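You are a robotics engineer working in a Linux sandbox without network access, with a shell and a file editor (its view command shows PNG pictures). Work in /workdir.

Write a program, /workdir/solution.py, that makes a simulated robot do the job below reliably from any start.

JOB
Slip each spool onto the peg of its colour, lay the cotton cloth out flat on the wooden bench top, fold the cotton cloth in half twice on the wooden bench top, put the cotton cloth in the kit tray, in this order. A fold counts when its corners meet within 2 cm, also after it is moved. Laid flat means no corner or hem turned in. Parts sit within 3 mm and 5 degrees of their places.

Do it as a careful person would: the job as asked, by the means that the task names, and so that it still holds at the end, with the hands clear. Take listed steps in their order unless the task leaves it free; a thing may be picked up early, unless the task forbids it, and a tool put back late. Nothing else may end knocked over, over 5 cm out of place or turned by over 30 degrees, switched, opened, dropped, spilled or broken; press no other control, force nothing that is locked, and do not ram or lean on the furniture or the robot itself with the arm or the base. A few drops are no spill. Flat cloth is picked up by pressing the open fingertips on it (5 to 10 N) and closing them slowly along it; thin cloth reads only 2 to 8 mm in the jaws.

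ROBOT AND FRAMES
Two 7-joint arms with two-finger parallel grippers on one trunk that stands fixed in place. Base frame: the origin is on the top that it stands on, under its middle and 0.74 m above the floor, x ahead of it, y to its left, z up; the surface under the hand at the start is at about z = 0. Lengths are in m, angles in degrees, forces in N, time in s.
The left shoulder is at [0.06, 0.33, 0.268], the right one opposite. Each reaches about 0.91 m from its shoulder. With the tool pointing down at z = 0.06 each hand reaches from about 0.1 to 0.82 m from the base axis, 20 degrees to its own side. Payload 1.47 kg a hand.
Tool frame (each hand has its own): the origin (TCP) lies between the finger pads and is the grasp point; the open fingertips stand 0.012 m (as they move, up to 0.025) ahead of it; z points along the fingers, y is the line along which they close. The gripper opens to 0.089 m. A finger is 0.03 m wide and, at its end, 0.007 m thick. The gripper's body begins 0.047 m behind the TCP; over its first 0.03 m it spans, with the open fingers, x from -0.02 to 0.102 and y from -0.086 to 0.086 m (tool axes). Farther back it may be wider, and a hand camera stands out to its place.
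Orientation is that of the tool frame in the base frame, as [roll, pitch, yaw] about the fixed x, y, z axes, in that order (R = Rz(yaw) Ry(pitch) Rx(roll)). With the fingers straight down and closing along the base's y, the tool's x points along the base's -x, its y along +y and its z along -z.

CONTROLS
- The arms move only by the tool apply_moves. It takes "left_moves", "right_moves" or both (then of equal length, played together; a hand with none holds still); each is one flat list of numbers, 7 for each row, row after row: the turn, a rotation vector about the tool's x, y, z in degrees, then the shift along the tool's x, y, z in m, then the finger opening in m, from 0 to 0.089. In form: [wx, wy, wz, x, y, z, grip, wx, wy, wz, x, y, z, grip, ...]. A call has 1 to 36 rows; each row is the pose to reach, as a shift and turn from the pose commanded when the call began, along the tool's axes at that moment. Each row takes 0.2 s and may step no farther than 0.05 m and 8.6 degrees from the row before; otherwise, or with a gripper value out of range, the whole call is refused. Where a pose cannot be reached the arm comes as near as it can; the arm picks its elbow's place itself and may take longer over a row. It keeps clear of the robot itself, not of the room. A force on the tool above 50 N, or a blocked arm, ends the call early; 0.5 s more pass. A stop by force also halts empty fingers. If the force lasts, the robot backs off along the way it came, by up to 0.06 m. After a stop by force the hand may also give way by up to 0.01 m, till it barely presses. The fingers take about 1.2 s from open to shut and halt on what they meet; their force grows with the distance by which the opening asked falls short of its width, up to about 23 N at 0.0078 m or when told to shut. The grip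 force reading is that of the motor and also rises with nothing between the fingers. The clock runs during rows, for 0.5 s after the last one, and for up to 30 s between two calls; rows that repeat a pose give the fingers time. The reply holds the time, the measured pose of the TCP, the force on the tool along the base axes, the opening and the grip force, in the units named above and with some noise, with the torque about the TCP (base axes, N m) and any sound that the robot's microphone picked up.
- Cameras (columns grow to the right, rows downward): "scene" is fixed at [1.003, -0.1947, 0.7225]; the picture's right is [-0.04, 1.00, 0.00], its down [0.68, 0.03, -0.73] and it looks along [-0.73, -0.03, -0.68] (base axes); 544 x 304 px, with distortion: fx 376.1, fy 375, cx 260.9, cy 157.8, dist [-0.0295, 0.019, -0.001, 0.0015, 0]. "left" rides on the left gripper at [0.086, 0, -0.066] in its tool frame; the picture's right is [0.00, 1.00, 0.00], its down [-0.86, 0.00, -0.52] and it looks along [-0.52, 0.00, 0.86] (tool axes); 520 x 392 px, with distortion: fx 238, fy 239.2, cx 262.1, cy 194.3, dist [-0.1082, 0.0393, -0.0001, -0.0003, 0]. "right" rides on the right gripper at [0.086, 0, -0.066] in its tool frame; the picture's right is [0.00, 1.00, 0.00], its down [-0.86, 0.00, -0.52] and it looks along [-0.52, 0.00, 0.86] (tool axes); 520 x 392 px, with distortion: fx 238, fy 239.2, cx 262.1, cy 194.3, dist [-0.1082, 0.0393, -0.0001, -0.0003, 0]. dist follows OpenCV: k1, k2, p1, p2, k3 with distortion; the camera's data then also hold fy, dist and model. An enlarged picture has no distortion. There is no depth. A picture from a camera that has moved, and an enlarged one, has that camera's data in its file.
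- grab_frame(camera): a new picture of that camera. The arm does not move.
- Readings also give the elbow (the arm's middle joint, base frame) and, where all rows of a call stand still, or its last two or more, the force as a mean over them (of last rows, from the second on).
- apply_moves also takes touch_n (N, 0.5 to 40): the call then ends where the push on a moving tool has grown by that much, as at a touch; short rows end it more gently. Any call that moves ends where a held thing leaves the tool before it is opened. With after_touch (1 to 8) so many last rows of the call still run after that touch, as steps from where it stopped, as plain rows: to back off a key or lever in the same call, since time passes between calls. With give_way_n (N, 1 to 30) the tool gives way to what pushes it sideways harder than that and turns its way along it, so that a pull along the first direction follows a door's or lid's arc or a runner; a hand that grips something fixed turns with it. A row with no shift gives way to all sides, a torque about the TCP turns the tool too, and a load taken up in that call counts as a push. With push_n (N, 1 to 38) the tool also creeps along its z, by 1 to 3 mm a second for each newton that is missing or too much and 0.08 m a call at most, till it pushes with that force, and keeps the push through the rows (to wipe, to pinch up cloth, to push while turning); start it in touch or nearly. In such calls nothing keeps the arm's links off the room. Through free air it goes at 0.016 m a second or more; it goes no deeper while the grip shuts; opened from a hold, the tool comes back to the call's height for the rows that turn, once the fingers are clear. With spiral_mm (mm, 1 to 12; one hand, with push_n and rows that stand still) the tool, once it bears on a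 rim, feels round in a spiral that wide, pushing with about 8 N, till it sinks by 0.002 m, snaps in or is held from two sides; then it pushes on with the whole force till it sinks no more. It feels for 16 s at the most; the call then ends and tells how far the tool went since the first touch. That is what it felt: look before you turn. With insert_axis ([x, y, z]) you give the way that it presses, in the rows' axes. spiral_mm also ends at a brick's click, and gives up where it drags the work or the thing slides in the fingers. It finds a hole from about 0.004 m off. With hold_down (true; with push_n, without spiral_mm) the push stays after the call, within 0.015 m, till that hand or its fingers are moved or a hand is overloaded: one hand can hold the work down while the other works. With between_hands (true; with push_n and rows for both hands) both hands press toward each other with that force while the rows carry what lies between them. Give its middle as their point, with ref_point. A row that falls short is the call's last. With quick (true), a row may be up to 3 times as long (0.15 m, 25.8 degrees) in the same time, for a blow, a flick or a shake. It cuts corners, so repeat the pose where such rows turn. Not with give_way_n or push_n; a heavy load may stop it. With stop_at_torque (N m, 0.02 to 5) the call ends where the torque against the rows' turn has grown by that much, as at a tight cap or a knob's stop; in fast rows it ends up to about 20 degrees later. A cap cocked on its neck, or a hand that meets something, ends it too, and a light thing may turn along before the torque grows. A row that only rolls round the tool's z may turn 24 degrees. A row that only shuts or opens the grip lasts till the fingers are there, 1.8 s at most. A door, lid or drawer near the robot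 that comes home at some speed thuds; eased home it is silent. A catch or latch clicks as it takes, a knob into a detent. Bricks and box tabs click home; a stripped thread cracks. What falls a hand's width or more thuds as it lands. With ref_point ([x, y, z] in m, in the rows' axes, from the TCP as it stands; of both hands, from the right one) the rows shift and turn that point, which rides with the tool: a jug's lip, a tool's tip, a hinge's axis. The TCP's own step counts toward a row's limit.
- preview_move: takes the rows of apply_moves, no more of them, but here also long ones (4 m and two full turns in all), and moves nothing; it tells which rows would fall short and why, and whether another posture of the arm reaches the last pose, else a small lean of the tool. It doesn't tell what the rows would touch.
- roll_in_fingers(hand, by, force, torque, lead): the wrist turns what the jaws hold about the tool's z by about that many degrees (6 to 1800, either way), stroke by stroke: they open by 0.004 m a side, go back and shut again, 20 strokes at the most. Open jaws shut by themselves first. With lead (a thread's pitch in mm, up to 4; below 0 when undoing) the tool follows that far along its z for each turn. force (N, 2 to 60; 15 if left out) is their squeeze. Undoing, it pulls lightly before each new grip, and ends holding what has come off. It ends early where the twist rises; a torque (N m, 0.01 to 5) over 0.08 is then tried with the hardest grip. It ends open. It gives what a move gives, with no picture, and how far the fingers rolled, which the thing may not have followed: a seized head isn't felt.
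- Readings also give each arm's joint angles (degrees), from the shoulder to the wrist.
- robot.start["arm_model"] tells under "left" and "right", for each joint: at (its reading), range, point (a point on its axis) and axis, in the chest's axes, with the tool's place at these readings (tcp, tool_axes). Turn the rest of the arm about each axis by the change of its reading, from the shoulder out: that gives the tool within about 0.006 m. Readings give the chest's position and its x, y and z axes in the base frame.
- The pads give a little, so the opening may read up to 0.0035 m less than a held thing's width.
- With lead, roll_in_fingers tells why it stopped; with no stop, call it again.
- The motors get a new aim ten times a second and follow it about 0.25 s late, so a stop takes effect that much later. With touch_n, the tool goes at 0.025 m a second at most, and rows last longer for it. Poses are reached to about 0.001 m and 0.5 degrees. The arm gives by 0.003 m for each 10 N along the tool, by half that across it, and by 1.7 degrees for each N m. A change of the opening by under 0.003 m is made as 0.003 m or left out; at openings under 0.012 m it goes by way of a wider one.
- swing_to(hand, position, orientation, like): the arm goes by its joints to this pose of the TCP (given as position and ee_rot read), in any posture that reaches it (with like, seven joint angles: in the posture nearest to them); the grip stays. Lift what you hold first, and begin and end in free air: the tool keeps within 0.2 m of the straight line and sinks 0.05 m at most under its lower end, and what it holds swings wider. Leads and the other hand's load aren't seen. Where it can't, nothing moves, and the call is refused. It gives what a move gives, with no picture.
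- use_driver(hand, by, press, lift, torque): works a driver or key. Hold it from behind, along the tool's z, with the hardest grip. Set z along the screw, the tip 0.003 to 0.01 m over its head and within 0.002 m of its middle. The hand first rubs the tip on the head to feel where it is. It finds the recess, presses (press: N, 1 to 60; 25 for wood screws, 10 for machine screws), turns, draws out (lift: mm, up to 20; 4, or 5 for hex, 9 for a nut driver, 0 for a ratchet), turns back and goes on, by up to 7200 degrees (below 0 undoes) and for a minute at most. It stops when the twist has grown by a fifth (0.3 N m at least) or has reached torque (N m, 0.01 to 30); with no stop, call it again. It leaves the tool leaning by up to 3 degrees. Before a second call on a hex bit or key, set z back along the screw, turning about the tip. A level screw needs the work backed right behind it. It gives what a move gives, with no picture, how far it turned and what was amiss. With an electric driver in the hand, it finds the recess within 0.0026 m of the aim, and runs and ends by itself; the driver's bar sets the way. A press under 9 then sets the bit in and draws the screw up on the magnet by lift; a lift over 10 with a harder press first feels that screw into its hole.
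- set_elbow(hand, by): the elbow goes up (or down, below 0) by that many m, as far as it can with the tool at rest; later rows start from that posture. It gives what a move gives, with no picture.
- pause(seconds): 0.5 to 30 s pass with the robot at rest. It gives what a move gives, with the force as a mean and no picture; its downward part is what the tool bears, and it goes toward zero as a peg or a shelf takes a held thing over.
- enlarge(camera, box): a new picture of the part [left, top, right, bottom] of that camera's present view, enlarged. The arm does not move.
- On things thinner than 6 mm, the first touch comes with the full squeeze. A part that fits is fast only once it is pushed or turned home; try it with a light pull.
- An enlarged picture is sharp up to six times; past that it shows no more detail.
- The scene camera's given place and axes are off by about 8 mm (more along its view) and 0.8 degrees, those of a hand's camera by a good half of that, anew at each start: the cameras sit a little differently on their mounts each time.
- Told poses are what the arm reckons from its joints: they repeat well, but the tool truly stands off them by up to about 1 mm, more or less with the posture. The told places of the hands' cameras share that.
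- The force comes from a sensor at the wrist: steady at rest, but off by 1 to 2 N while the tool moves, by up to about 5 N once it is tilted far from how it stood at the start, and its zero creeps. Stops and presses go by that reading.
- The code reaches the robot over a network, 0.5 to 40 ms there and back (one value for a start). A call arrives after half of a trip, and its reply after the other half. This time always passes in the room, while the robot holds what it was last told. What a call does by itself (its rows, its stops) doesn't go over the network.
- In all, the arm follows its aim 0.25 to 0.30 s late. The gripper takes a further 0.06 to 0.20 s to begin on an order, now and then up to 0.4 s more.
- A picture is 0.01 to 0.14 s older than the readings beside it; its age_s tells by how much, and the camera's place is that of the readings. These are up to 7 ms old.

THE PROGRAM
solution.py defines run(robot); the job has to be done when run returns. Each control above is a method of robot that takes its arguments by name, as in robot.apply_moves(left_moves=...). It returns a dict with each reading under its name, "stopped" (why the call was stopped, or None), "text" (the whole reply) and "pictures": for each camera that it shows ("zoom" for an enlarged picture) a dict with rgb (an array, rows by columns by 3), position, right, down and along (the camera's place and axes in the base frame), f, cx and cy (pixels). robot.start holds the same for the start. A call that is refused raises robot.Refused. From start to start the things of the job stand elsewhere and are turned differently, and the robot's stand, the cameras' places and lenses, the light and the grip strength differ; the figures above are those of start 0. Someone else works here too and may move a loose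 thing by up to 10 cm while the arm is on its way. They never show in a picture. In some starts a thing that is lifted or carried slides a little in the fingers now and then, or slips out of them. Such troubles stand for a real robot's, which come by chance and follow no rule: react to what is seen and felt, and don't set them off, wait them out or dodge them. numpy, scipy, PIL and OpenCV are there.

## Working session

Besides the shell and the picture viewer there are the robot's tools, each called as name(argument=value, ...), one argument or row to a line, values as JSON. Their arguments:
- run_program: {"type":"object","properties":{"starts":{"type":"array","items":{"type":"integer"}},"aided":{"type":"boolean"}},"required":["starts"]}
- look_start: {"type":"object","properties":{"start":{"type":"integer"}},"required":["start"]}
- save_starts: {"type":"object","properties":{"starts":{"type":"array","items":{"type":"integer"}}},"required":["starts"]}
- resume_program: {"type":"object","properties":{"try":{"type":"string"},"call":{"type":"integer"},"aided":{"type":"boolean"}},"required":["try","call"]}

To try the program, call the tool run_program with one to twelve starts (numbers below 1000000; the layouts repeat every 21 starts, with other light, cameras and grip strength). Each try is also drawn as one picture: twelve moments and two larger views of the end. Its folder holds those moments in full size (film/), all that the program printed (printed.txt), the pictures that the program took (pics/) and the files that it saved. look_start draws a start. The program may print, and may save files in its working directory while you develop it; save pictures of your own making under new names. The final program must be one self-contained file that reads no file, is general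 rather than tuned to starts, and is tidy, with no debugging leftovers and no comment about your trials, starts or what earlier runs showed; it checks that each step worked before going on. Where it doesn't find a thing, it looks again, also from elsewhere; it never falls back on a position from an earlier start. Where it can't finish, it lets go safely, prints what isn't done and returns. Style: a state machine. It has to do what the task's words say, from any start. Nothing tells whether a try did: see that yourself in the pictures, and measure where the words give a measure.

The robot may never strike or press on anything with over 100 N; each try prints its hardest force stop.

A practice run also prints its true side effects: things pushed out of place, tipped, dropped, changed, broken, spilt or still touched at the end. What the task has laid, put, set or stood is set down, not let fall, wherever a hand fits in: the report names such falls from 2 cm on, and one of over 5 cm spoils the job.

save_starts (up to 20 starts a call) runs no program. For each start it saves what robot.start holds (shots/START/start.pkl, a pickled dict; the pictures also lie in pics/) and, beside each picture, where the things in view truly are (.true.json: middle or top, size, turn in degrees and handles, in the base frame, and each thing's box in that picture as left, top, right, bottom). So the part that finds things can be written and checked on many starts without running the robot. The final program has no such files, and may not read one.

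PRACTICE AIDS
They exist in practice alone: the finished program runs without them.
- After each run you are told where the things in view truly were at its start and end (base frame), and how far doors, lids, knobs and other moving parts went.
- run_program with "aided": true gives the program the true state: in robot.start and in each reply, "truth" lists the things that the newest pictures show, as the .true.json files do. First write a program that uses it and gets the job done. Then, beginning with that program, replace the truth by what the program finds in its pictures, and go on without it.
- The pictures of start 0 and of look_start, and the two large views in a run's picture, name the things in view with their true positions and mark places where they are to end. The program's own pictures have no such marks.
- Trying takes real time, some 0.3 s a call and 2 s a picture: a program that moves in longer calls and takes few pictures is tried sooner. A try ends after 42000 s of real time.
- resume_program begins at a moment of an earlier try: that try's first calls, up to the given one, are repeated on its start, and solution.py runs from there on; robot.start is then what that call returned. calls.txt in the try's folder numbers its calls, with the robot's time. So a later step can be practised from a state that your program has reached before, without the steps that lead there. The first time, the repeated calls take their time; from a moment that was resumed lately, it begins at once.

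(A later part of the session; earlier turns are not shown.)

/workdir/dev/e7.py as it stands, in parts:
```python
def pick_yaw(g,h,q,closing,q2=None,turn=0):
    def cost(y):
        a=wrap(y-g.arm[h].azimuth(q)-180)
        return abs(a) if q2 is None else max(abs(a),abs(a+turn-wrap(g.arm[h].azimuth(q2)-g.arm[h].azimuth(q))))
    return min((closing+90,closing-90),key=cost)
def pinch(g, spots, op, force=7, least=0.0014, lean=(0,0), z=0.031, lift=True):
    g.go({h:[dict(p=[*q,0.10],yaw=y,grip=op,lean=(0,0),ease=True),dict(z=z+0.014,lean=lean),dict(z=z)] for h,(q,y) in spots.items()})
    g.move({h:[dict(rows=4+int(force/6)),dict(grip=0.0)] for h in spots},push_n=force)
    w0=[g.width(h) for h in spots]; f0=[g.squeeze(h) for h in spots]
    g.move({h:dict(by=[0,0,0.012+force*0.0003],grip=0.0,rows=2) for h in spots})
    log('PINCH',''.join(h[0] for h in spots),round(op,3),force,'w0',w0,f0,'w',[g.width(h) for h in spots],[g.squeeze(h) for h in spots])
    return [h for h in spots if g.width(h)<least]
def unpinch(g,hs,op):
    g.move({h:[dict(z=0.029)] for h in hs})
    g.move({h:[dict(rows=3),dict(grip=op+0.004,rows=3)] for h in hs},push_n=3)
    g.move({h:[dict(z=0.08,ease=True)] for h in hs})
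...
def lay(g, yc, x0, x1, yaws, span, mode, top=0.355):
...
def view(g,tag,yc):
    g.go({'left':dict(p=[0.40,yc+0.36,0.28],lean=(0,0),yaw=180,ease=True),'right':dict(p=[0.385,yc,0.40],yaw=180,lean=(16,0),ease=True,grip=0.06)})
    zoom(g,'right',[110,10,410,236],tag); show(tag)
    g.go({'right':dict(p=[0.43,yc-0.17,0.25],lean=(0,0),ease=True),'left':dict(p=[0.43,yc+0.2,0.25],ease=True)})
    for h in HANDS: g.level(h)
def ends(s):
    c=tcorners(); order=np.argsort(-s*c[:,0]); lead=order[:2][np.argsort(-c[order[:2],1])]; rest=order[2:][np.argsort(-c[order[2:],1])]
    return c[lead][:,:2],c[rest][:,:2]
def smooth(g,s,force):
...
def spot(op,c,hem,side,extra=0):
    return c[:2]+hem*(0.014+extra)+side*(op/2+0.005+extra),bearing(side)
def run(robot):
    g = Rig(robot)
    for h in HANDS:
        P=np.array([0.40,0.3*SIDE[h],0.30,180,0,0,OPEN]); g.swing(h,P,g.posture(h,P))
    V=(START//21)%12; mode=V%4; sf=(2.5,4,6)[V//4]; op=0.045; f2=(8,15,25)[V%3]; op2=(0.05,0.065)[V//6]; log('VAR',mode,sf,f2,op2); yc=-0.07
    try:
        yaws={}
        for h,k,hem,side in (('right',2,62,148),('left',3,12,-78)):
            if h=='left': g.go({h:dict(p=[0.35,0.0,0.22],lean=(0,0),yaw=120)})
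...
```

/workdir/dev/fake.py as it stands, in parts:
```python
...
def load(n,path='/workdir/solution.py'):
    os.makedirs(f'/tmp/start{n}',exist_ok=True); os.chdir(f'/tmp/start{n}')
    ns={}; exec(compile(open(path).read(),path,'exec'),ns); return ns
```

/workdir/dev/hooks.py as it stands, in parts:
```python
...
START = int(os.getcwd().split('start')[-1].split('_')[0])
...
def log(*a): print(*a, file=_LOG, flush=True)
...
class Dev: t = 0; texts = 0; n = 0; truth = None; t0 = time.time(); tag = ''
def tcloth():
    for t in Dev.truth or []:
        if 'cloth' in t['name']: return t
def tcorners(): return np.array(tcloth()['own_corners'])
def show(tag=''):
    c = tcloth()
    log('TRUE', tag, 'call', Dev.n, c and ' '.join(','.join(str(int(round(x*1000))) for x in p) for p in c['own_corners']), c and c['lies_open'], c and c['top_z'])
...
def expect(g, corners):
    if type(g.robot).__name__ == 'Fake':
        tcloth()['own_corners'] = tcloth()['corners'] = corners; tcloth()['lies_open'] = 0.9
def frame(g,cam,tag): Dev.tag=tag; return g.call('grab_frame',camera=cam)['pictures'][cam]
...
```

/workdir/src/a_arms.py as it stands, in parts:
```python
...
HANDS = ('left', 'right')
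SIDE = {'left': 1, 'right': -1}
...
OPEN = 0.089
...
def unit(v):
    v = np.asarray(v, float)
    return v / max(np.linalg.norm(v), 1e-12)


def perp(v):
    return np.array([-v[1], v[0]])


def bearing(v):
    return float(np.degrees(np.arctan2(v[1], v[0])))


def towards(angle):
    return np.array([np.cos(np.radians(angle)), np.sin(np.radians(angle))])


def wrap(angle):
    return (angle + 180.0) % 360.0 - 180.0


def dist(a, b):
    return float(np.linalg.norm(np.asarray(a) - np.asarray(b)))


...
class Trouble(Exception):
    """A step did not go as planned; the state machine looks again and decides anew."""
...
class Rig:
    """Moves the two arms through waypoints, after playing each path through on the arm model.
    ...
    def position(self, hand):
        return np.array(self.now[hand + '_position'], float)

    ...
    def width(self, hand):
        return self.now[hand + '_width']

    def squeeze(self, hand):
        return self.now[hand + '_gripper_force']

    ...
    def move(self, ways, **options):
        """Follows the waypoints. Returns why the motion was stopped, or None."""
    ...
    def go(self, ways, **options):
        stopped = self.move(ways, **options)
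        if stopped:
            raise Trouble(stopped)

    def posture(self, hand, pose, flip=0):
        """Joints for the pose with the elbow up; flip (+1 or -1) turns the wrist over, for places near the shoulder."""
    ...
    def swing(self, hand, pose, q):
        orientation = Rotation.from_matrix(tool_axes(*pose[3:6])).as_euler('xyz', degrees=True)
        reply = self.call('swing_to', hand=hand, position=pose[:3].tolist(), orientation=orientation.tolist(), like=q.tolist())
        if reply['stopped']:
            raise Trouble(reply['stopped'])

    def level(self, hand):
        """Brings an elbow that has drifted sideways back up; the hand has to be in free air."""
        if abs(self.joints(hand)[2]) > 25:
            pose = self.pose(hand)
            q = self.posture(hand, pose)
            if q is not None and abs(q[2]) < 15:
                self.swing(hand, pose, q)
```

```bash
cd /workdir; ls runs | tr '\n' ' '; for s in 20 41 62 83 104 125 146 167 188 209 230 251; do f=runs/012_start$s/log.txt; echo "== $s $(grep VAR $f)"; sed -n '/TRUE fold1/,$p' $f | grep -E 'PINCH|TRUE fold|CARRY' | cut -c1-150; done 2>&1 | head -130
```

```text
002_start1 004_start2 005_start1 005_start2 005_start8 006_start2 006_start8 007_start1 007_start12 007_start19 007_start2 007_start4 007_start8 008_start1 008_start11 008_start12 008_start14 008_start18 008_start2 008_start20 008_start3 008_start4 008_start5 008_start8 008_start9 009_start2 009_start3 010_start104 010_start125 010_start146 010_start167 010_start188 010_start20 010_start209 010_start230 010_start251 010_start41 010_start62 010_start83 011_start104 011_start125 011_start146 011_start167 011_start188 011_start20 011_start209 011_start230 011_start251 011_start41 011_start62 011_start83 012_start104 012_start125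 012_start146 012_start167 012_start188 012_start20 012_start209 012_start230 012_start251 012_start41 012_start62 012_start83 == 20 VAR 0 2.5 8 0.05
TRUE fold1 call 76 360,103,4 354,-236,6 353,-244,1 355,109,1 0.53 0.009
PINCH r 0.05 8 w0 [0.0036] [2.8] w [0.002] [27.7]
PINCH r 0.05 8 w0 [0.002] [8.5] w [0.002] [8.4]
PINCH r 0.05 8 w0 [0.0032] [4.0] w [0.0024] [2.6]
TRUE fold2 call 99 415,-10,6 433,-11,1 436,-4,4 453,10,36 0.27 0.036
CARRY 0.032 0.05 0
PINCH r 0.05 8 w0 [0.0048] [4.9] w [0.002] [27.8]
TRUE fold3 call 110 376,-32,5 408,-50,1 451,58,1 444,76,4 0.25 0.05
== 41 VAR 1 2.5 15 0.05
TRUE fold1 call 64 358,105,2 356,-246,5 360,-250,1 359,103,1 0.52 0.018
PINCH r 0.05 15 w0 [0.0035] [7.6] w [0.0024] [4.8]
PINCH r 0.05 15 w0 [0.0041] [7.6] w [0.0032] [5.0]
TRUE fold2 call 81 393,0,5 420,-30,1 422,-18,1 418,11,10 0.27 0.025
CARRY 0.032 0.05 0
PINCH r 0.05 15 w0 [0.0024] [27.7] w [0.0024] [28.0]
TRUE fold3 call 92 331,-65,1 347,19,1 330,10,2 358,-29,5 0.28 0.038
== 62 VAR 2 2.5 25 0.05
TRUE fold1 call 54 355,112,1 353,-242,12 358,-248,1 356,101,1 0.51 0.012
PINCH r 0.05 25 w0 [0.002] [28.2] w [0.002] [27.6]
PINCH r 0.05 25 w0 [0.0417] [16.4] w [0.0024] [14.5]
PINCH r 0.05 25 w0 [0.0313] [15.1] w [0.0027] [7.6]
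TRUE fold2 call 77 425,-18,24 402,-71,1 395,-11,1 379,-29,8 0.25 0.028
CARRY 0.032 0.05 0
PINCH r 0.05 25 w0 [0.0056] [19.3] w [0.0024] [28.3]
TRUE fold3 call 88 335,-78,1 374,-39,1 372,-10,4 368,-39,6 0.27 0.035
== 83 VAR 3 2.5 8 0.05
TRUE fold1 call 65 357,104,15 360,-249,5 355,-255,1 365,95,11 0.52 0.015
PINCH r 0.05 8 w0 [0.0032] [9.9] w [0.0032] [9.6]
TRUE fold2 call 76 375,-13,1 392,-25,1 383,-5,1 392,-28,6 0.25 0.023
CARRY 0.012 0.06 6
PINCH r 0.06 8 w0 [0.0039] [26.6] w [0.0028] [26.4]
TRUE fold3 call 87 419,-24,11 370,-37,1 362,-21,1 376,-22,11 0.24 0.041
== 104 VAR 0 4 15 0.05
TRUE fold1 call 70 360,104,7 358,-242,9 354,-253,6 355,100,1 0.53 0.009
PINCH r 0.05 15 w0 [0.0032] [8.8] w [0.0028] [8.0]
PINCH r 0.05 15 w0 [0.0035] [27.4] w [0.0035] [27.6]
TRUE fold2 call 87 390,-19,7 397,-16,1 397,3,1 413,5,3 0.26 0.025
CARRY 0.012 0.06 6
PINCH r 0.06 15 w0 [0.0028] [27.9] w [0.0028] [28.0]
TRUE fold3 call 98 340,-38,11 365,-35,1 346,-13,1 360,-8,6 0.26 0.026
== 125 VAR 1 4 25 0.05
TRUE fold1 call 64 355,103,2 358,-248,12 359,-255,5 357,99,1 0.53 0.012
PINCH r 0.05 25 w0 [0.0035] [8.2] w [0.0029] [5.8]
PINCH r 0.05 25 w0 [0.0051] [5.4] w [0.0048] [4.4]
TRUE fold2 call 81 393,-5,2 400,-50,1 411,-1,1 393,-5,1 0.26 0.023
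CARRY 0.012 0.06 6
PINCH r 0.06 25 w0 [0.0064] [23.3] w [0.0035] [28.1]
TRUE fold3 call 92 321,-73,1 412,-74,1 374,-53,1 346,-48,1 0.24 0.038
== 146 VAR 2 4 8 0.065
TRUE fold1 call 54 352,119,1 354,-236,11 355,-242,7 354,106,1 0.52 0.011
PINCH r 0.065 8 w0 [0.0035] [5.4] w [0.0035] [5.5]
TRUE fold2 call 65 338,-14,1 401,-25,1 364,-10,1 358,-13,1 0.26 0.035
CARRY 0.022 0.07 4
PINCH r 0.07 8 w0 [0.0132] [20.5] w [0.0127] [20.0]
TRUE fold3 call 76 337,-26,1 388,-32,1 386,14,1 385,13,5 0.28 0.033
== 167 VAR 3 4 15 0.065
TRUE fold1 call 65 355,107,2 358,-246,10 360,-249,9 356,104,1 0.52 0.01
PINCH r 0.065 15 w0 [0.0043] [5.5] w [0.0041] [4.5]
TRUE fold2 call 76 361,-11,4 362,-51,1 363,-37,3 360,-9,2 0.25 0.026
CARRY 0.022 0.07 4
PINCH r 0.07 15 w0 [0.0089] [19.4] w [0.0041] [21.6]
TRUE fold3 call 87 320,-66,5 435,-87,1 323,-65,1 319,-58,4 0.23 0.038
== 188 VAR 0 6 25 0.065
TRUE fold1 call 47 356,107,2 356,-238,13 358,-248,1 356,102,1 0.52 0.013
PINCH r 0.065 25 w0 [0.0915] [4.0] w [0.0831] [3.4]
== 209 VAR 1 6 8 0.065
TRUE fold1 call 70 353,108,1 357,-250,11 357,-254,1 352,103,1 0.53 0.015
PINCH r 0.065 8 w0 [0.0029] [3.4] w [0.002] [28.3]
PINCH r 0.065 8 w0 [0.0023] [27.5] w [0.0023] [28.2]
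PINCH r 0.065 8 w0 [0.0029] [9.3] w [0.0029] [9.1]
TRUE fold2 call 93 316,-82,1 420,-52,1 333,-36,1 360,-13,1 0.25 0.04
CARRY 0.004 0.05 8
PINCH r 0.05 8 w0 [0.0029] [28.1] w [0.0023] [27.6]
TRUE fold3 call 104 364,-53,17 419,-72,1 363,-19,1 400,-9,10 0.26 0.032
== 230 VAR 2 6 15 0.065
TRUE fold1 call 48 353,114,2 353,-239,9 354,-247,5 354,108,1 0.53 0.009
PINCH r 0.065 15 w0 [0.0038] [6.5] w [0.0032] [4.4]
TRUE fold2 call 59 352,-14,2 354,-53,1 360,-12,1 359,-11,2 0.26 0.032
CARRY 0.004 0.05 8
PINCH r 0.05 15 w0 [0.0019] [28.3] w [0.0019] [27.7]
TRUE fold3 call 70 355,-22,1 368,-93,1 401,-28,1 400,-28,2 0.25 0.052
== 251 VAR 3 6 25 0.065
TRUE fold1 call 71 356,109,1 354,-245,8 357,-255,1 355,99,1 0.52 0.017
PINCH r 0.065 25 w0 [0.0634] [13.3] w [0.0063] [10.0]
TRUE fold2 call 82 354,-39,1 395,-52,1 379,-25,1 369,-33,1 0.25 0.038
CARRY 0.004 0.05 8
PINCH r 0.05 25 w0 [0.004] [26.7] w [0.004] [27.1]
TRUE fold3 call 93 345,-57,2 389,-59,1 383,-9,5 365,-44,1 0.26 0.044
```

```bash
cd /workdir; python3 - <<'E'
import pickle,glob
f=sorted(glob.glob('runs/012_start83/k*fold2*'))[0]
d=pickle.load(open(f,'rb'))
for t in d['truth']:
    if 'cloth' in t['name']: print(t)
E
cat dev/tags.py dev/geo.py dev/fake.py dev/dry.py; ls runs/012_start83; grep -E "TRUE" runs/012_start83/log.txt | cut -c1-140; head -c 1500 runs/012_start83/calls.txt
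```

```text
{'name': 'cotton cloth', 'centre': [0.448, -0.11, 0.005], 'corners': [[0.548, -0.037, 0.014], [0.383, -0.005, 0.001], [0.354, -0.187, 0.017], [0.517, -0.21, 0.018]], 'top_z': 0.023, 'own_corners': [[0.375, -0.013, 0.001], [0.392, -0.025, 0.001], [0.383, -0.005, 0.001], [0.392, -0.028, 0.006]], 'lies_open': 0.25}
import sys,glob,cv2,numpy as np,pickle,os
# tags.py RUN starts(comma|all) tag[,tag] cols scale
run,starts,tags,cols,sc=sys.argv[1],sys.argv[2],sys.argv[3].split(','),int(sys.argv[4]),float(sys.argv[5])
ds=sorted(glob.glob(f'runs/{run}_start*'),key=lambda d:int(d.split('start')[-1])) if starts=='all' else [f'runs/{run}_start{s}' for s in starts.split(',')]
ims=[]
for d in ds:
    fs=sorted(f for t in tags for f in glob.glob(f'{d}/k*_{t}*.pkl'))
    row=[]
    for f in fs:
        x=pickle.load(open(f,'rb'))['pic']['rgb'][...,::-1]; x=cv2.copyMakeBorder(x[:392,:520],0,392-min(392,x.shape[0]),0,0,0)
        x=cv2.resize(x,None,fx=sc,fy=sc,interpolation=cv2.INTER_AREA)
        cv2.putText(x,d.split('start')[-1]+' '+os.path.basename(f)[1:-4],(3,13),0,0.42,(0,0,255),1); row.append(x)
    if cols<0:
        row=row[:-cols]
        while row and len(row)<-cols: row.append(row[0]*0)
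    ims+=row
cols=abs(cols)
while len(ims)%cols: ims.append(ims[0]*0)
cv2.imwrite('dev/v.png',np.vstack([np.hstack(ims[i:i+cols]) for i in range(0,len(ims),cols)])); print(len(ims))
import numpy as np, cv2, pickle, glob
def project(pic, P):
    P=np.asarray(P,float); d=P-pic['position']
    z=d@pic['along']; x=(d@pic['right'])/z; y=(d@pic['down'])/z
    if 'dist' in pic:
        k1,k2,p1,p2,k3=pic['dist']; r2=x*x+y*y; f=1+r2*(k1+r2*(k2+r2*k3))
        x,y=x*f+2*p1*x*y+p2*(r2+2*x*x), y*f+p1*(r2+2*y*y)+2*p2*x*y
    return np.stack([pic['cx']+pic['f']*x, pic['cy']+pic.get('fy',pic['f'])*y],-1)
def top(pic,c,half,res,z=0.0,yaw=0):
    n=int(2*half/res); a=(np.arange(n)-n/2+0.5)*res
    U,V=np.meshgrid(-a,-a,indexing='ij'); cs,sn=np.cos(np.radians(yaw)),np.sin(np.radians(yaw))
    P=np.stack([c[0]+U*cs-V*sn,c[1]+U*sn+V*cs,np.full_like(U,z)],-1)
    uv=project(pic,P).astype(np.float32)
    return cv2.remap(pic['rgb'],uv[...,0],uv[...,1],cv2.INTER_CUBIC)
# kinematic stand-in for the robot, to catch planning errors offline
import pickle,numpy as np,json,glob,os,sys
from scipy.spatial.transform import Rotation
class Fake:
    class Refused(Exception): pass
    def __init__(s,n,ns):
        s.start=pickle.load(open(f'/workdir/shots/{n}/start.pkl','rb')); s.ns=ns
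        s.start['truth']=json.load(open(f'/workdir/shots/{n}/pics/000_scene.true.json'))['things']
        s.r=dict(s.start); s.r['pictures']={}
        s.arm={h:ns['Arm'](h,s.start['arm_model'][h],np.array(s.start['chest position'])) for h in ('left','right')}
    def _set(s,h,p,R,q):
        s.r[h+'_position']=list(p); s.r[h+'_ee_rot']=list(Rotation.from_matrix(R).as_euler('xyz',degrees=True)); s.r[h+'_joint angles']=list(q)
    def swing_to(s,hand,position,orientation,like):
        s._set(hand,position,Rotation.from_euler('xyz',orientation,degrees=True).as_matrix(),like); s.r['time_s']+=3.5; return dict(s.r)
    def apply_moves(s,left_moves=None,right_moves=None,**o):
        for h,m in (('left',left_moves),('right',right_moves)):
            if m is None: continue
            m=np.array(m).reshape(-1,7); p0=np.array(s.r[h+'_position']); R0=Rotation.from_euler('xyz',s.r[h+'_ee_rot'],degrees=True).as_matrix(); q=np.array(s.r[h+'_joint angles'])
            pp,Rp=p0,R0
            for row in m:
                p=p0+R0@row[3:6]; R=R0@Rotation.from_rotvec(row[:3],degrees=True).as_matrix()
                assert np.linalg.norm(p-pp)<=0.05 and s.ns['turn_between'](R,Rp)<=8.6,('row too long',np.linalg.norm(p-pp),s.ns['turn_between'](R,Rp))
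                q2=s.arm[h].inverse(q,p,R,30); q=q if q2 is None else q2; pp,Rp=p,R
            s._set(h,p,R,q); s.r[h+'_width']=max(m[-1,6],0.002); s.r[h+'_gripper_force']=22 if m[-1,6]==0 else 0
        s.r['time_s']=round(s.r['time_s']+0.5+0.2*(len(left_moves or right_moves)//7),1); return dict(s.r)
    def set_elbow(s,hand,by):
        p=np.array(s.r[hand+'_position']); R=Rotation.from_euler('xyz',s.r[hand+'_ee_rot'],degrees=True).as_matrix(); q=np.array(s.r[hand+'_joint angles'])
        for _ in range(60):
            q2=q.copy(); q2[2]*=0.8; q2=s.arm[hand].inverse(q2,p,R,30); q=q if q2 is None else q2
        s._set(hand,p,R,q); s.r['time_s']+=2; return dict(s.r)
    def pause(s,seconds): return dict(s.r)
    def grab_frame(s,camera): return dict(stopped=None,pictures={camera:s.start['pictures'][camera]})
    def enlarge(s,camera,box): return dict(stopped=None,pictures={'zoom':s.start['pictures'][camera]})
def load(n,path='/workdir/solution.py'):
    os.makedirs(f'/tmp/start{n}',exist_ok=True); os.chdir(f'/tmp/start{n}')
    ns={}; exec(compile(open(path).read(),path,'exec'),ns); return ns
import sys,time; sys.path.insert(0,'/workdir/dev')
from fake import *
n=int(sys.argv[1]); ns=load(n); f=Fake(n%21 if n>39 else n,ns); t=time.time(); ns['run'](f); print('cpu',time.time()-t); print(open('log.txt').read()[-int(sys.argv[2]) if len(sys.argv)>2 else -3000:])
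calls.txt
film
film.png
k016_laid1_zright.pkl
k023_laid1s_zright.pkl
k033_laid2_zright.pkl
k039_laid2s_zright.pkl
k049_laid3_zright.pkl
k056_laid3s_zright.pkl
k065_fold1_zright.pkl
k071_pinch2_rright.pkl
k076_fold2_zright.pkl
k082_pinch3_rright.pkl
k087_fold3_zright.pkl
log.txt
pics
printed.txt
solution.py
TRUE taut call 12 369,130,50 386,-194,49 409,-221,332 405,134,333 0.07 0.366
TRUE down call 13 282,111,1 286,-235,10 551,-244,4 551,102,2 0.76 0.022
TRUE laid1 call 16 282,111,1 286,-235,10 554,-247,9 559,101,2 0.77 0.01
TRUE laid1s call 23 358,121,1 371,-227,10 626,-228,-91 624,120,-87 0.75 0.01
TRUE taut call 29 514,116,328 509,-220,336 524,-227,30 513,126,43 0.08 0.363
TRUE down call 30 288,96,15 284,-237,3 565,-245,1 533,92,1 0.78 0.017
TRUE laid2 call 33 265,95,2 263,-223,6 565,-245,1 533,92,1 0.81 0.021
TRUE laid2s call 39 170,63,2 241,-254,1 550,-191,1 429,126,1 0.82 0.02
TRUE taut call 45 381,145,65 403,-199,47 410,-227,332 424,101,334 0.09 0.365
TRUE down call 46 298,137,1 290,-217,7 552,-233,4 560,91,12 0.75 0.023
TRUE laid3 call 49 298,137,1 290,-217,7 555,-230,18 564,94,1 0.76 0.023
TRUE laid3s call 56 357,119,1 375,-234,8 635,-221,-94 620,116,-73 0.77 0.008
TRUE hanging call 61 307,105,32 297,-246,34 306,-257,32 312,95,38 0.1 0.208
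TRUE fold1 call 65 357,104,15 360,-249,5 355,-255,1 365,95,11 0.52 0.015
TRUE hanging call 72 387,41,24 402,-9,30 398,5,14 394,37,25 0.08 0.228
TRUE down call 73 375,-14,1 392,-25,1 383,-6,1 392,-28,6 0.25 0.045
TRUE fold2 call 76 375,-13,1 392,-25,1 383,-5,1 392,-28,6 0.25 0.023
TRUE hanging call 83 407,46,38 376,-15,35 395,36,20 416,34,33 0.08 0.219
TRUE fold3 call 87 419,-24,11 370,-37,1 362,-21,1 376,-22,11 0.24 0.041
1 3.5 s swing_to
2 7.0 s swing_to
3 11.4 s apply_moves
4 17.9 s apply_moves
5 18.9 s apply_moves
6 19.6 s apply_moves
7 21.9 s apply_moves
8 25.1 s apply_moves
9 31.6 s apply_moves
10 32.6 s apply_moves
11 36.4 s apply_moves
12 39.6 s apply_moves
13 47.2 s apply_moves
14 50.5 s apply_moves
15 53.6 s apply_moves
16 53.6 s enlarge
17 56.0 s apply_moves
18 58.2 s swing_to
19 60.2 s apply_moves
20 63.9 s apply_moves
21 67.1 s apply_moves
22 68.8 s apply_moves
23 68.8 s enlarge
24 71.2 s apply_moves
25 74.8 s apply_moves
26 81.3 s apply_moves
27 83.6 s apply_moves
28 85.9 s apply_moves
29 88.3 s apply_moves
30 95.3 s apply_moves
31 98.0 s apply_moves
32 101.0 s apply_moves
33 101.0 s enlarge
34 103.3 s apply_moves
35 106.2 s apply_moves
36 110.2 s apply_moves
37 113.4 s apply_moves
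38 116.1 s apply_moves
39 116.1 s enlarge
40 118.5 s apply_moves
41 122.2 s apply_moves
42 128.8 s apply_moves
43 129.7 s apply_moves
44 133.0 s apply_moves
45 134.8 s apply_moves
46 142.3 s apply_moves
47 145.0 s apply_moves
48 148.0 s apply_moves
49 148.0 s enlarge
50 150.4 s apply_moves
51 151.8 s swing_to
52 154.6 s apply_moves
53 158.7 s apply_moves
54 161.9 s apply_moves
55 163.6 s apply_moves
56 163.6 s enlarge
57 166.0 s apply_moves
58 170.3 s apply_moves
59 176.9 s apply_moves
60 178.4 s apply_moves
61 183.6 s apply_moves
62 186.9 s apply_moves
63 189.7 s apply_moves
64 192.8 s apply_moves
65 192.8 s enlarge
66 195.1 s apply_moves
67 197.3 s apply_moves
68 200.2 s apply_moves
69 206.8 s apply_m
```

```bash
cd /workdir; python3 - <<'E'
import json,numpy as np
for n in range(21):
    T=json.load(open(f'shots/{n}/pics/000_scene.true.json'))['things']
    t=[x for x in T if x['name']=='kit tray'][0]
    if n==0: print(t)
    c=np.array(t['centre'][:2]) if 'centre' in t else np.array(t['middle'][:2]); th=t.get('yaw',t.get('turn'))
    if th is None: th=[v for k,v in t.items() if 'yaw' in k or 'turn' in k][0]
    u=np.array([np.cos(np.radians(th)),np.sin(np.radians(th))]); v=np.array([-u[1],u[0]]); cc=c-0.0315*v
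    cs=[cc+a*0.075*u+b*0.075*v for a in(1,-1) for b in(1,-1)]
    print(n,'yaw',round(th),'comp',cc.round(3),'rR',sorted(round(np.linalg.norm(p-[.06,-.33]),2) for p in cs),'rL',sorted(round(np.linalg.norm(p-[.06,.33]),2) for p in cs))
E
python3 dev/tags.py 012 83,104,146,167,230,251 fold2,pinch3,fold3 -3 0.6
```

```text
{'name': 'kit tray', 'top': [0.444, 0.057, 0.006], 'size': [0.25, 0.247], 'yaw': 166.0}
18Traceback (most recent call last):
  File "<stdin>", line 6, in <module>
KeyError: 'middle'
```

View /workdir/dev/v.png

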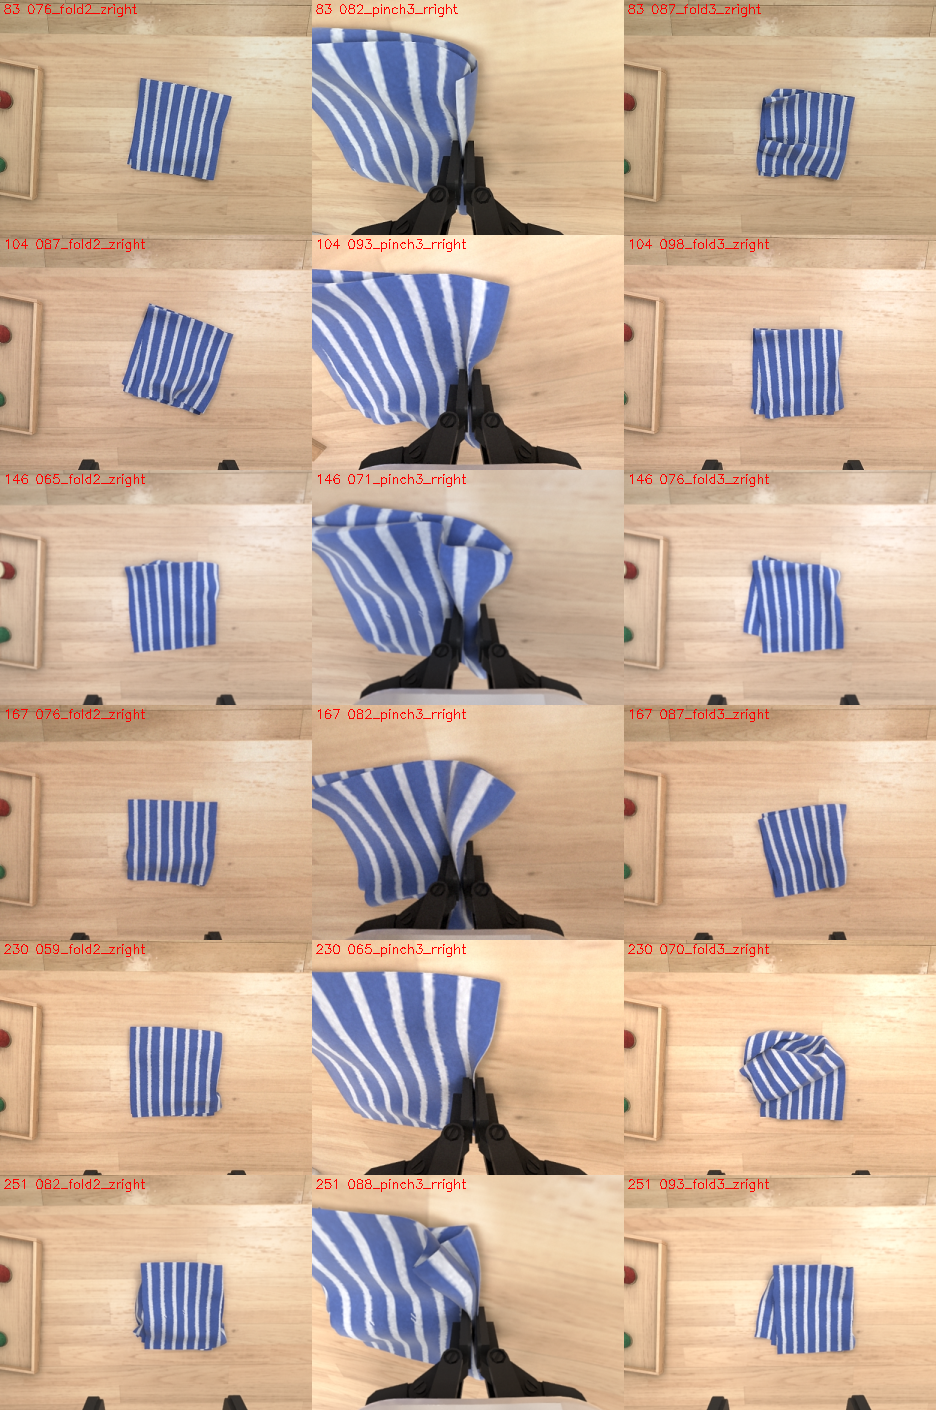

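```bash
cd /workdir; python3 - <<'E'
s=open('dev/e7.py').read()
head=s[:s.index('def run(robot):')]
head=head.replace('''    w0=[g.width(h) for h in spots]''','''    if max(g.width(h) for h in spots)>0.02: log('RECLOSE'); g.move({h:[dict(rows=2,grip=g.width(h)),dict(grip=0.0)] for h in spots},push_n=force)
    w0=[g.width(h) for h in spots]''')
body='''
def spread(tag):
    c=tcorners(); d=max(dist(a,b) for a in c for b in c); log('SPREAD',tag,round(d*1000)); show(tag); return d
def pinch1(g,h,q,closing,op,force,tilt=(0,0),shift=None,ztip=0.014):
    y=pick_yaw(g,h,q,closing)
    g.go({h:[dict(p=[*q,0.10],yaw=y,grip=op,lean=(0,0),ease=True),dict(tip=[*q,ztip+0.015],lean=tilt),dict(tip=[*q,ztip],lean=tilt)]})
    if shift is None: g.move({h:[dict(rows=5+int(force/6)),dict(grip=0.0)]},push_n=force)
    else:
        n=int(op/0.012)
        g.move({h:[dict(rows=5+int(force/6)),dict(grip=0.0,by=[*shift,0],rows=n),dict(rows=2)]},push_n=force)
    for _ in range(2):
        if g.width(h)>0.018: log('RECLOSE',g.width(h)); g.move({h:[dict(rows=2,grip=g.width(h)),dict(grip=0.0)]},push_n=force)
    w0,f0=g.width(h),g.squeeze(h)
    g.move({h:dict(by=[0,0,0.012+force*0.0003],grip=0.0,rows=2)})
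    log('PINCH1',op,force,'w0',w0,f0,'w',g.width(h),g.squeeze(h))
    return y
def draglay(g,h,end,t,L,long,lean,zf=0.031):
    P=lambda s,hh:[*(end-t*s),zf+hh]
    if long: path=[(L+0.17,L+0.025),(L-0.03,L-0.035),(L*0.45,L*0.55),(0.025,0.03),(0,0)]
    else: path=[(L+0.045,L+0.025),(L-0.03,L-0.01),(L*0.5,L*0.72),(0.03,L*0.3),(0,0)]
    lns=[0,0,0.4*lean,lean,lean]
    g.go({h:[dict(z=zf+L+0.03,step=0.03,lean=(0,0),ease=True),dict(p=P(*path[0]),step=0.03,lean=(0,0),ease=True),dict(rows=4)]}); show('hanging')
    g.go({h:[dict(p=P(*p),lean=t*l,step=0.022,ease=True) for p,l in list(zip(path,lns))[1:]]})
def run(robot):
    g = Rig(robot)
    for h in HANDS:
        P=np.array([0.40,0.3*SIDE[h],0.30,180,0,0,OPEN]); g.swing(h,P,g.posture(h,P))
    V=(START//21)%12; mode=2; sf=4; op=0.05; f2=(8,15)[V%2]; op2=(0.065,0.08)[V//6]; off=(0.085,0.06,0.04)[(V//2)%3]; log('VAR',f2,op2,off); yc=-0.07
    try:
        yaws={}
        for h,k,hem,side in (('right',2,62,148),('left',3,12,-78)):
            if h=='left': g.go({h:dict(p=[0.35,0.0,0.22],lean=(0,0),yaw=120)})
            turn=wrap(180-side)
            for att in range(3):
                q,cl=spot(op+0.005*att,tcorners()[k],towards(hem),towards(side),0.004*att)
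                y=pick_yaw(g,h,q,cl,np.array([0.4,yc+SIDE[h]*0.15]),turn)+180*(h=='right'); yaws[h]=y+turn
                if not pinch(g,{h:(q,y)},op+0.005*att): break
                unpinch(g,[h],op)
            else: raise Trouble('no grip')
            if h=='right': g.go({h:dict(by=[0.01,-0.005,0.01])})
        lay(g,yc,0.225,0.555,yaws,0.27,mode); s=1
        expect(g,[[0.25,0.1,0],[0.25,-0.245,0],[0.58,-0.245,0],[0.58,0.1,0]])
        for h in HANDS: g.level(h)
        smooth(g,1,sf); show('laid1s')
        for s2 in (-1,1):
            if tcloth()['lies_open']>0.94: break
            s=s2
            for att in range(2):
                lead,rest=ends(s); e=unit(lead[0]-lead[1]); n=perp(e); n*=-s*np.sign(n[0]); spots={}; yaws={}
                for i,h in enumerate(HANDS):
                    q,cl=spot(op+0.005*att,lead[i],-e*SIDE[h],n,0.004*att); y=bearing(e); spots[h]=(q,y); yaws[h]=90
                if not pinch(g,spots,op+0.005*att): break
                unpinch(g,HANDS,op)
            else: raise Trouble('no grip')
            if s<0: lay(g,yc,0.615,0.28,yaws,0.29,mode)
            else: lay(g,yc,0.225,0.555,yaws,0.29,mode)
            for h in HANDS: g.level(h)
            smooth(g,s,sf); show('laid2s')
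        view(g,'flat',yc); op=0.045
        for att in range(2):
            lead,rest=ends(s); e=unit(rest[0]-rest[1]); n=perp(e); n*=s*np.sign(n[0]); spots={}; yaws={}
            for i,h in enumerate(HANDS):
                q=rest[i]+n*0.175-e*SIDE[h]*0.015; spots[h]=(q,bearing(e)); yaws[h]=90
            if not pinch(g,spots,op+0.005*att): break
            unpinch(g,HANDS,op)
        else: raise Trouble('no grip')
        w=dist(spots['left'][0],spots['right'][0])-0.003; xm=(spots['left'][0][0]+spots['right'][0][0])/2
        P=lambda h,x,z:[x,yc+SIDE[h]*w/2,z]
        g.go({h:[dict(p=P(h,xm,0.215),yaw=yaws[h],step=0.025,ease=True),dict(p=P(h,0.27,0.215),step=0.025,ease=True),dict(rows=4)] for h in HANDS}); show('hanging')
        g.go({h:[dict(p=P(h,0.38,0.17),step=0.02,lean=(0,0),ease=True),dict(p=P(h,0.45,0.115),step=0.025,lean=(-15,0),ease=True),dict(p=P(h,0.51,0.045),lean=(-40,0),step=0.03),dict(p=P(h,0.53,0.028),step=0.02)] for h in HANDS})
        g.move({h:[dict(grip=0.02),dict(by=[0.025,0,0.025],rows=2),dict(z=0.12,lean=(0,0))] for h in HANDS})
        expect(g,[[0.35,0.1,0],[0.35,-0.245,0],[0.35,-0.245,0],[0.35,0.1,0]])
        view(g,'fold1',yc)
        g.go({'left':dict(p=[0.43,0.36,0.25])}); h='right'
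        c=tcorners()[:,:2]; order=np.argsort(-c[:,1]); e=unit(c[order[:2]].mean(0)-c[order[2:]].mean(0)); n=-perp(e); q=c.mean(0)+n*off
        pinch1(g,h,q,bearing(e),op2,f2,ztip=0.009); frame(g,h,'pinch2')
        g.go({h:dict(z=0.08,yaw=180,step=0.02)})
        end=np.array([0.35+off,-0.02]); t=np.array([0,1.0])
        for k,long in enumerate((1,0,1)):
            draglay(g,h,end,t,0.175+0.01*(off<0.07),long,-35); spread('down%d'%long)
        g.move({h:[dict(grip=0.025),dict(by=[0,0.025,0.025],rows=2),dict(z=0.12,lean=(0,0))]})
        m=-t; expect(g,[[0.35,-0.02,0],[0.35,-0.195,0],[0.52,-0.195,0],[0.52,-0.02,0]])
        view(g,'fold2',yc); spread('fold2')
        for trial in range(3):
            kind='ABCD'[(V+trial)%4]; big=(V//4+trial)%3
            g.go({'left':dict(p=[0.43,0.36,0.25])})
            c=np.array(tcloth()['corners'])[:,:2]; mid=c.mean(0); dirs=[unit(c[(i+1)%4]-c[i]) for i in range(4)]
            a=np.radians([bearing(d) for d in dirs]); th=np.degrees(np.angle(np.exp(4j*a).sum()))/4
            m=max((towards(th+90*i) for i in range(4)),key=lambda d:d@m); e=perp(m); own=tcorners()[:,:2].mean(0); e*=np.sign((own-mid)@e)
            far=np.sort(c@m)[2:].mean()-mid@m; near=np.sort(c@m)[:2].mean()-mid@m; op3=(0.06,0.075,0.088)[big]; f3=(8,12,12)[big]
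            log('CARRY',kind,op3,'m',round(bearing(m)),'len',round(far-near,3)); centre=np.array([0.43,-0.13]); lean=0; L=0.175
            if kind=='A': q=mid+m*(near+0.013); pinch1(g,h,q,bearing(e),op3,f3,ztip=0.02); t=-m
            if kind=='B': q=mid+m*(far-0.017); pinch1(g,h,q,bearing(e),op3,f3); t=m
            if kind=='C':
                q=mid+m*(far+0.008-op3/2); pinch1(g,h,q,bearing(m),op3,f3,tilt=-m*4,shift=-m*op3/2); t=m; lean=15; L=0.14
            if kind=='D': t=unit(m+e); q=own-t*(op3/2-0.005); pinch1(g,h,q,bearing(perp(t)),op3,f3); L=0.21
            rel=g.position(h)[:2]-mid
            g.move({h:dict(by=[0,0,0.03],step=0.015)}); frame(g,h,'pinch%d%s'%(3+trial,kind)); show('lifted')
            draglay(g,h,centre+rel,t,L,0,lean,zf=0.036); spread('down')
            if kind=='C': g.move({h:[dict(grip=0.04,by=[*(t*0.02),0.002],rows=3),dict(by=[0,0,0.04]),dict(z=0.12,lean=(0,0))]})
            else: g.move({h:[dict(grip=op3,by=[0,0,-0.004],rows=5),dict(by=[0,0,0.04]),dict(z=0.12,lean=(0,0))]})
            view(g,'fold%d%s'%(3+trial,kind),yc); spread('carried')
    except Trouble as e:
        import traceback; log('TROUBLE',e,traceback.format_exc().split('\\n')[1])
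    log('real',time.time()-Dev.t0)
'''
open('dev/e8.py','w').write(head+body)
E
cat src/a_arms.py dev/hooks.py dev/e8.py > solution.py; for s in 20 41 146 251; do python3 dev/dry.py $s 100000 | grep -E "TROUBLE|WHY|CARRY|real|Error|line" ; done; python3 dev/dry.py 20 300
```

```text
CARRY A 0.06 m -90 len 0.175
CARRY B 0.075 m -90 len 0.175
CARRY C 0.088 m -90 len 0.175
real 1.6218628883361816
CARRY B 0.06 m -90 len 0.175
CARRY C 0.075 m -90 len 0.175
CARRY D 0.088 m -90 len 0.175
real 1.460482120513916
CARRY C 0.075 m -90 len 0.175
CARRY D 0.088 m -90 len 0.175
CARRY A 0.06 m -90 len 0.175
real 1.3999977111816406
CARRY D 0.088 m -90 len 0.175
CARRY A 0.06 m -90 len 0.175
CARRY B 0.075 m -90 len 0.175
real 1.3442401885986328
cpu 1.514880895614624
] F=[0.0, 0.0, 0.0] w=0.02 gf=0 j=[13, -10, 14, 124, 3, 66, 26]  
  [104] t=237.2 r p=[0.43, -0.24, 0.25] o=[-180, 0, 0] F=[0.0, 0.0, 0.0] w=0.06 gf=0 j=[-9, -19, 20, 131, 7, 67, 7]  
SPREAD carried 244
TRUE carried call 104 350,-20,0 350,-195,0 520,-195,0 520,-20,0 0.9 0.084
real 1.517637014389038
```

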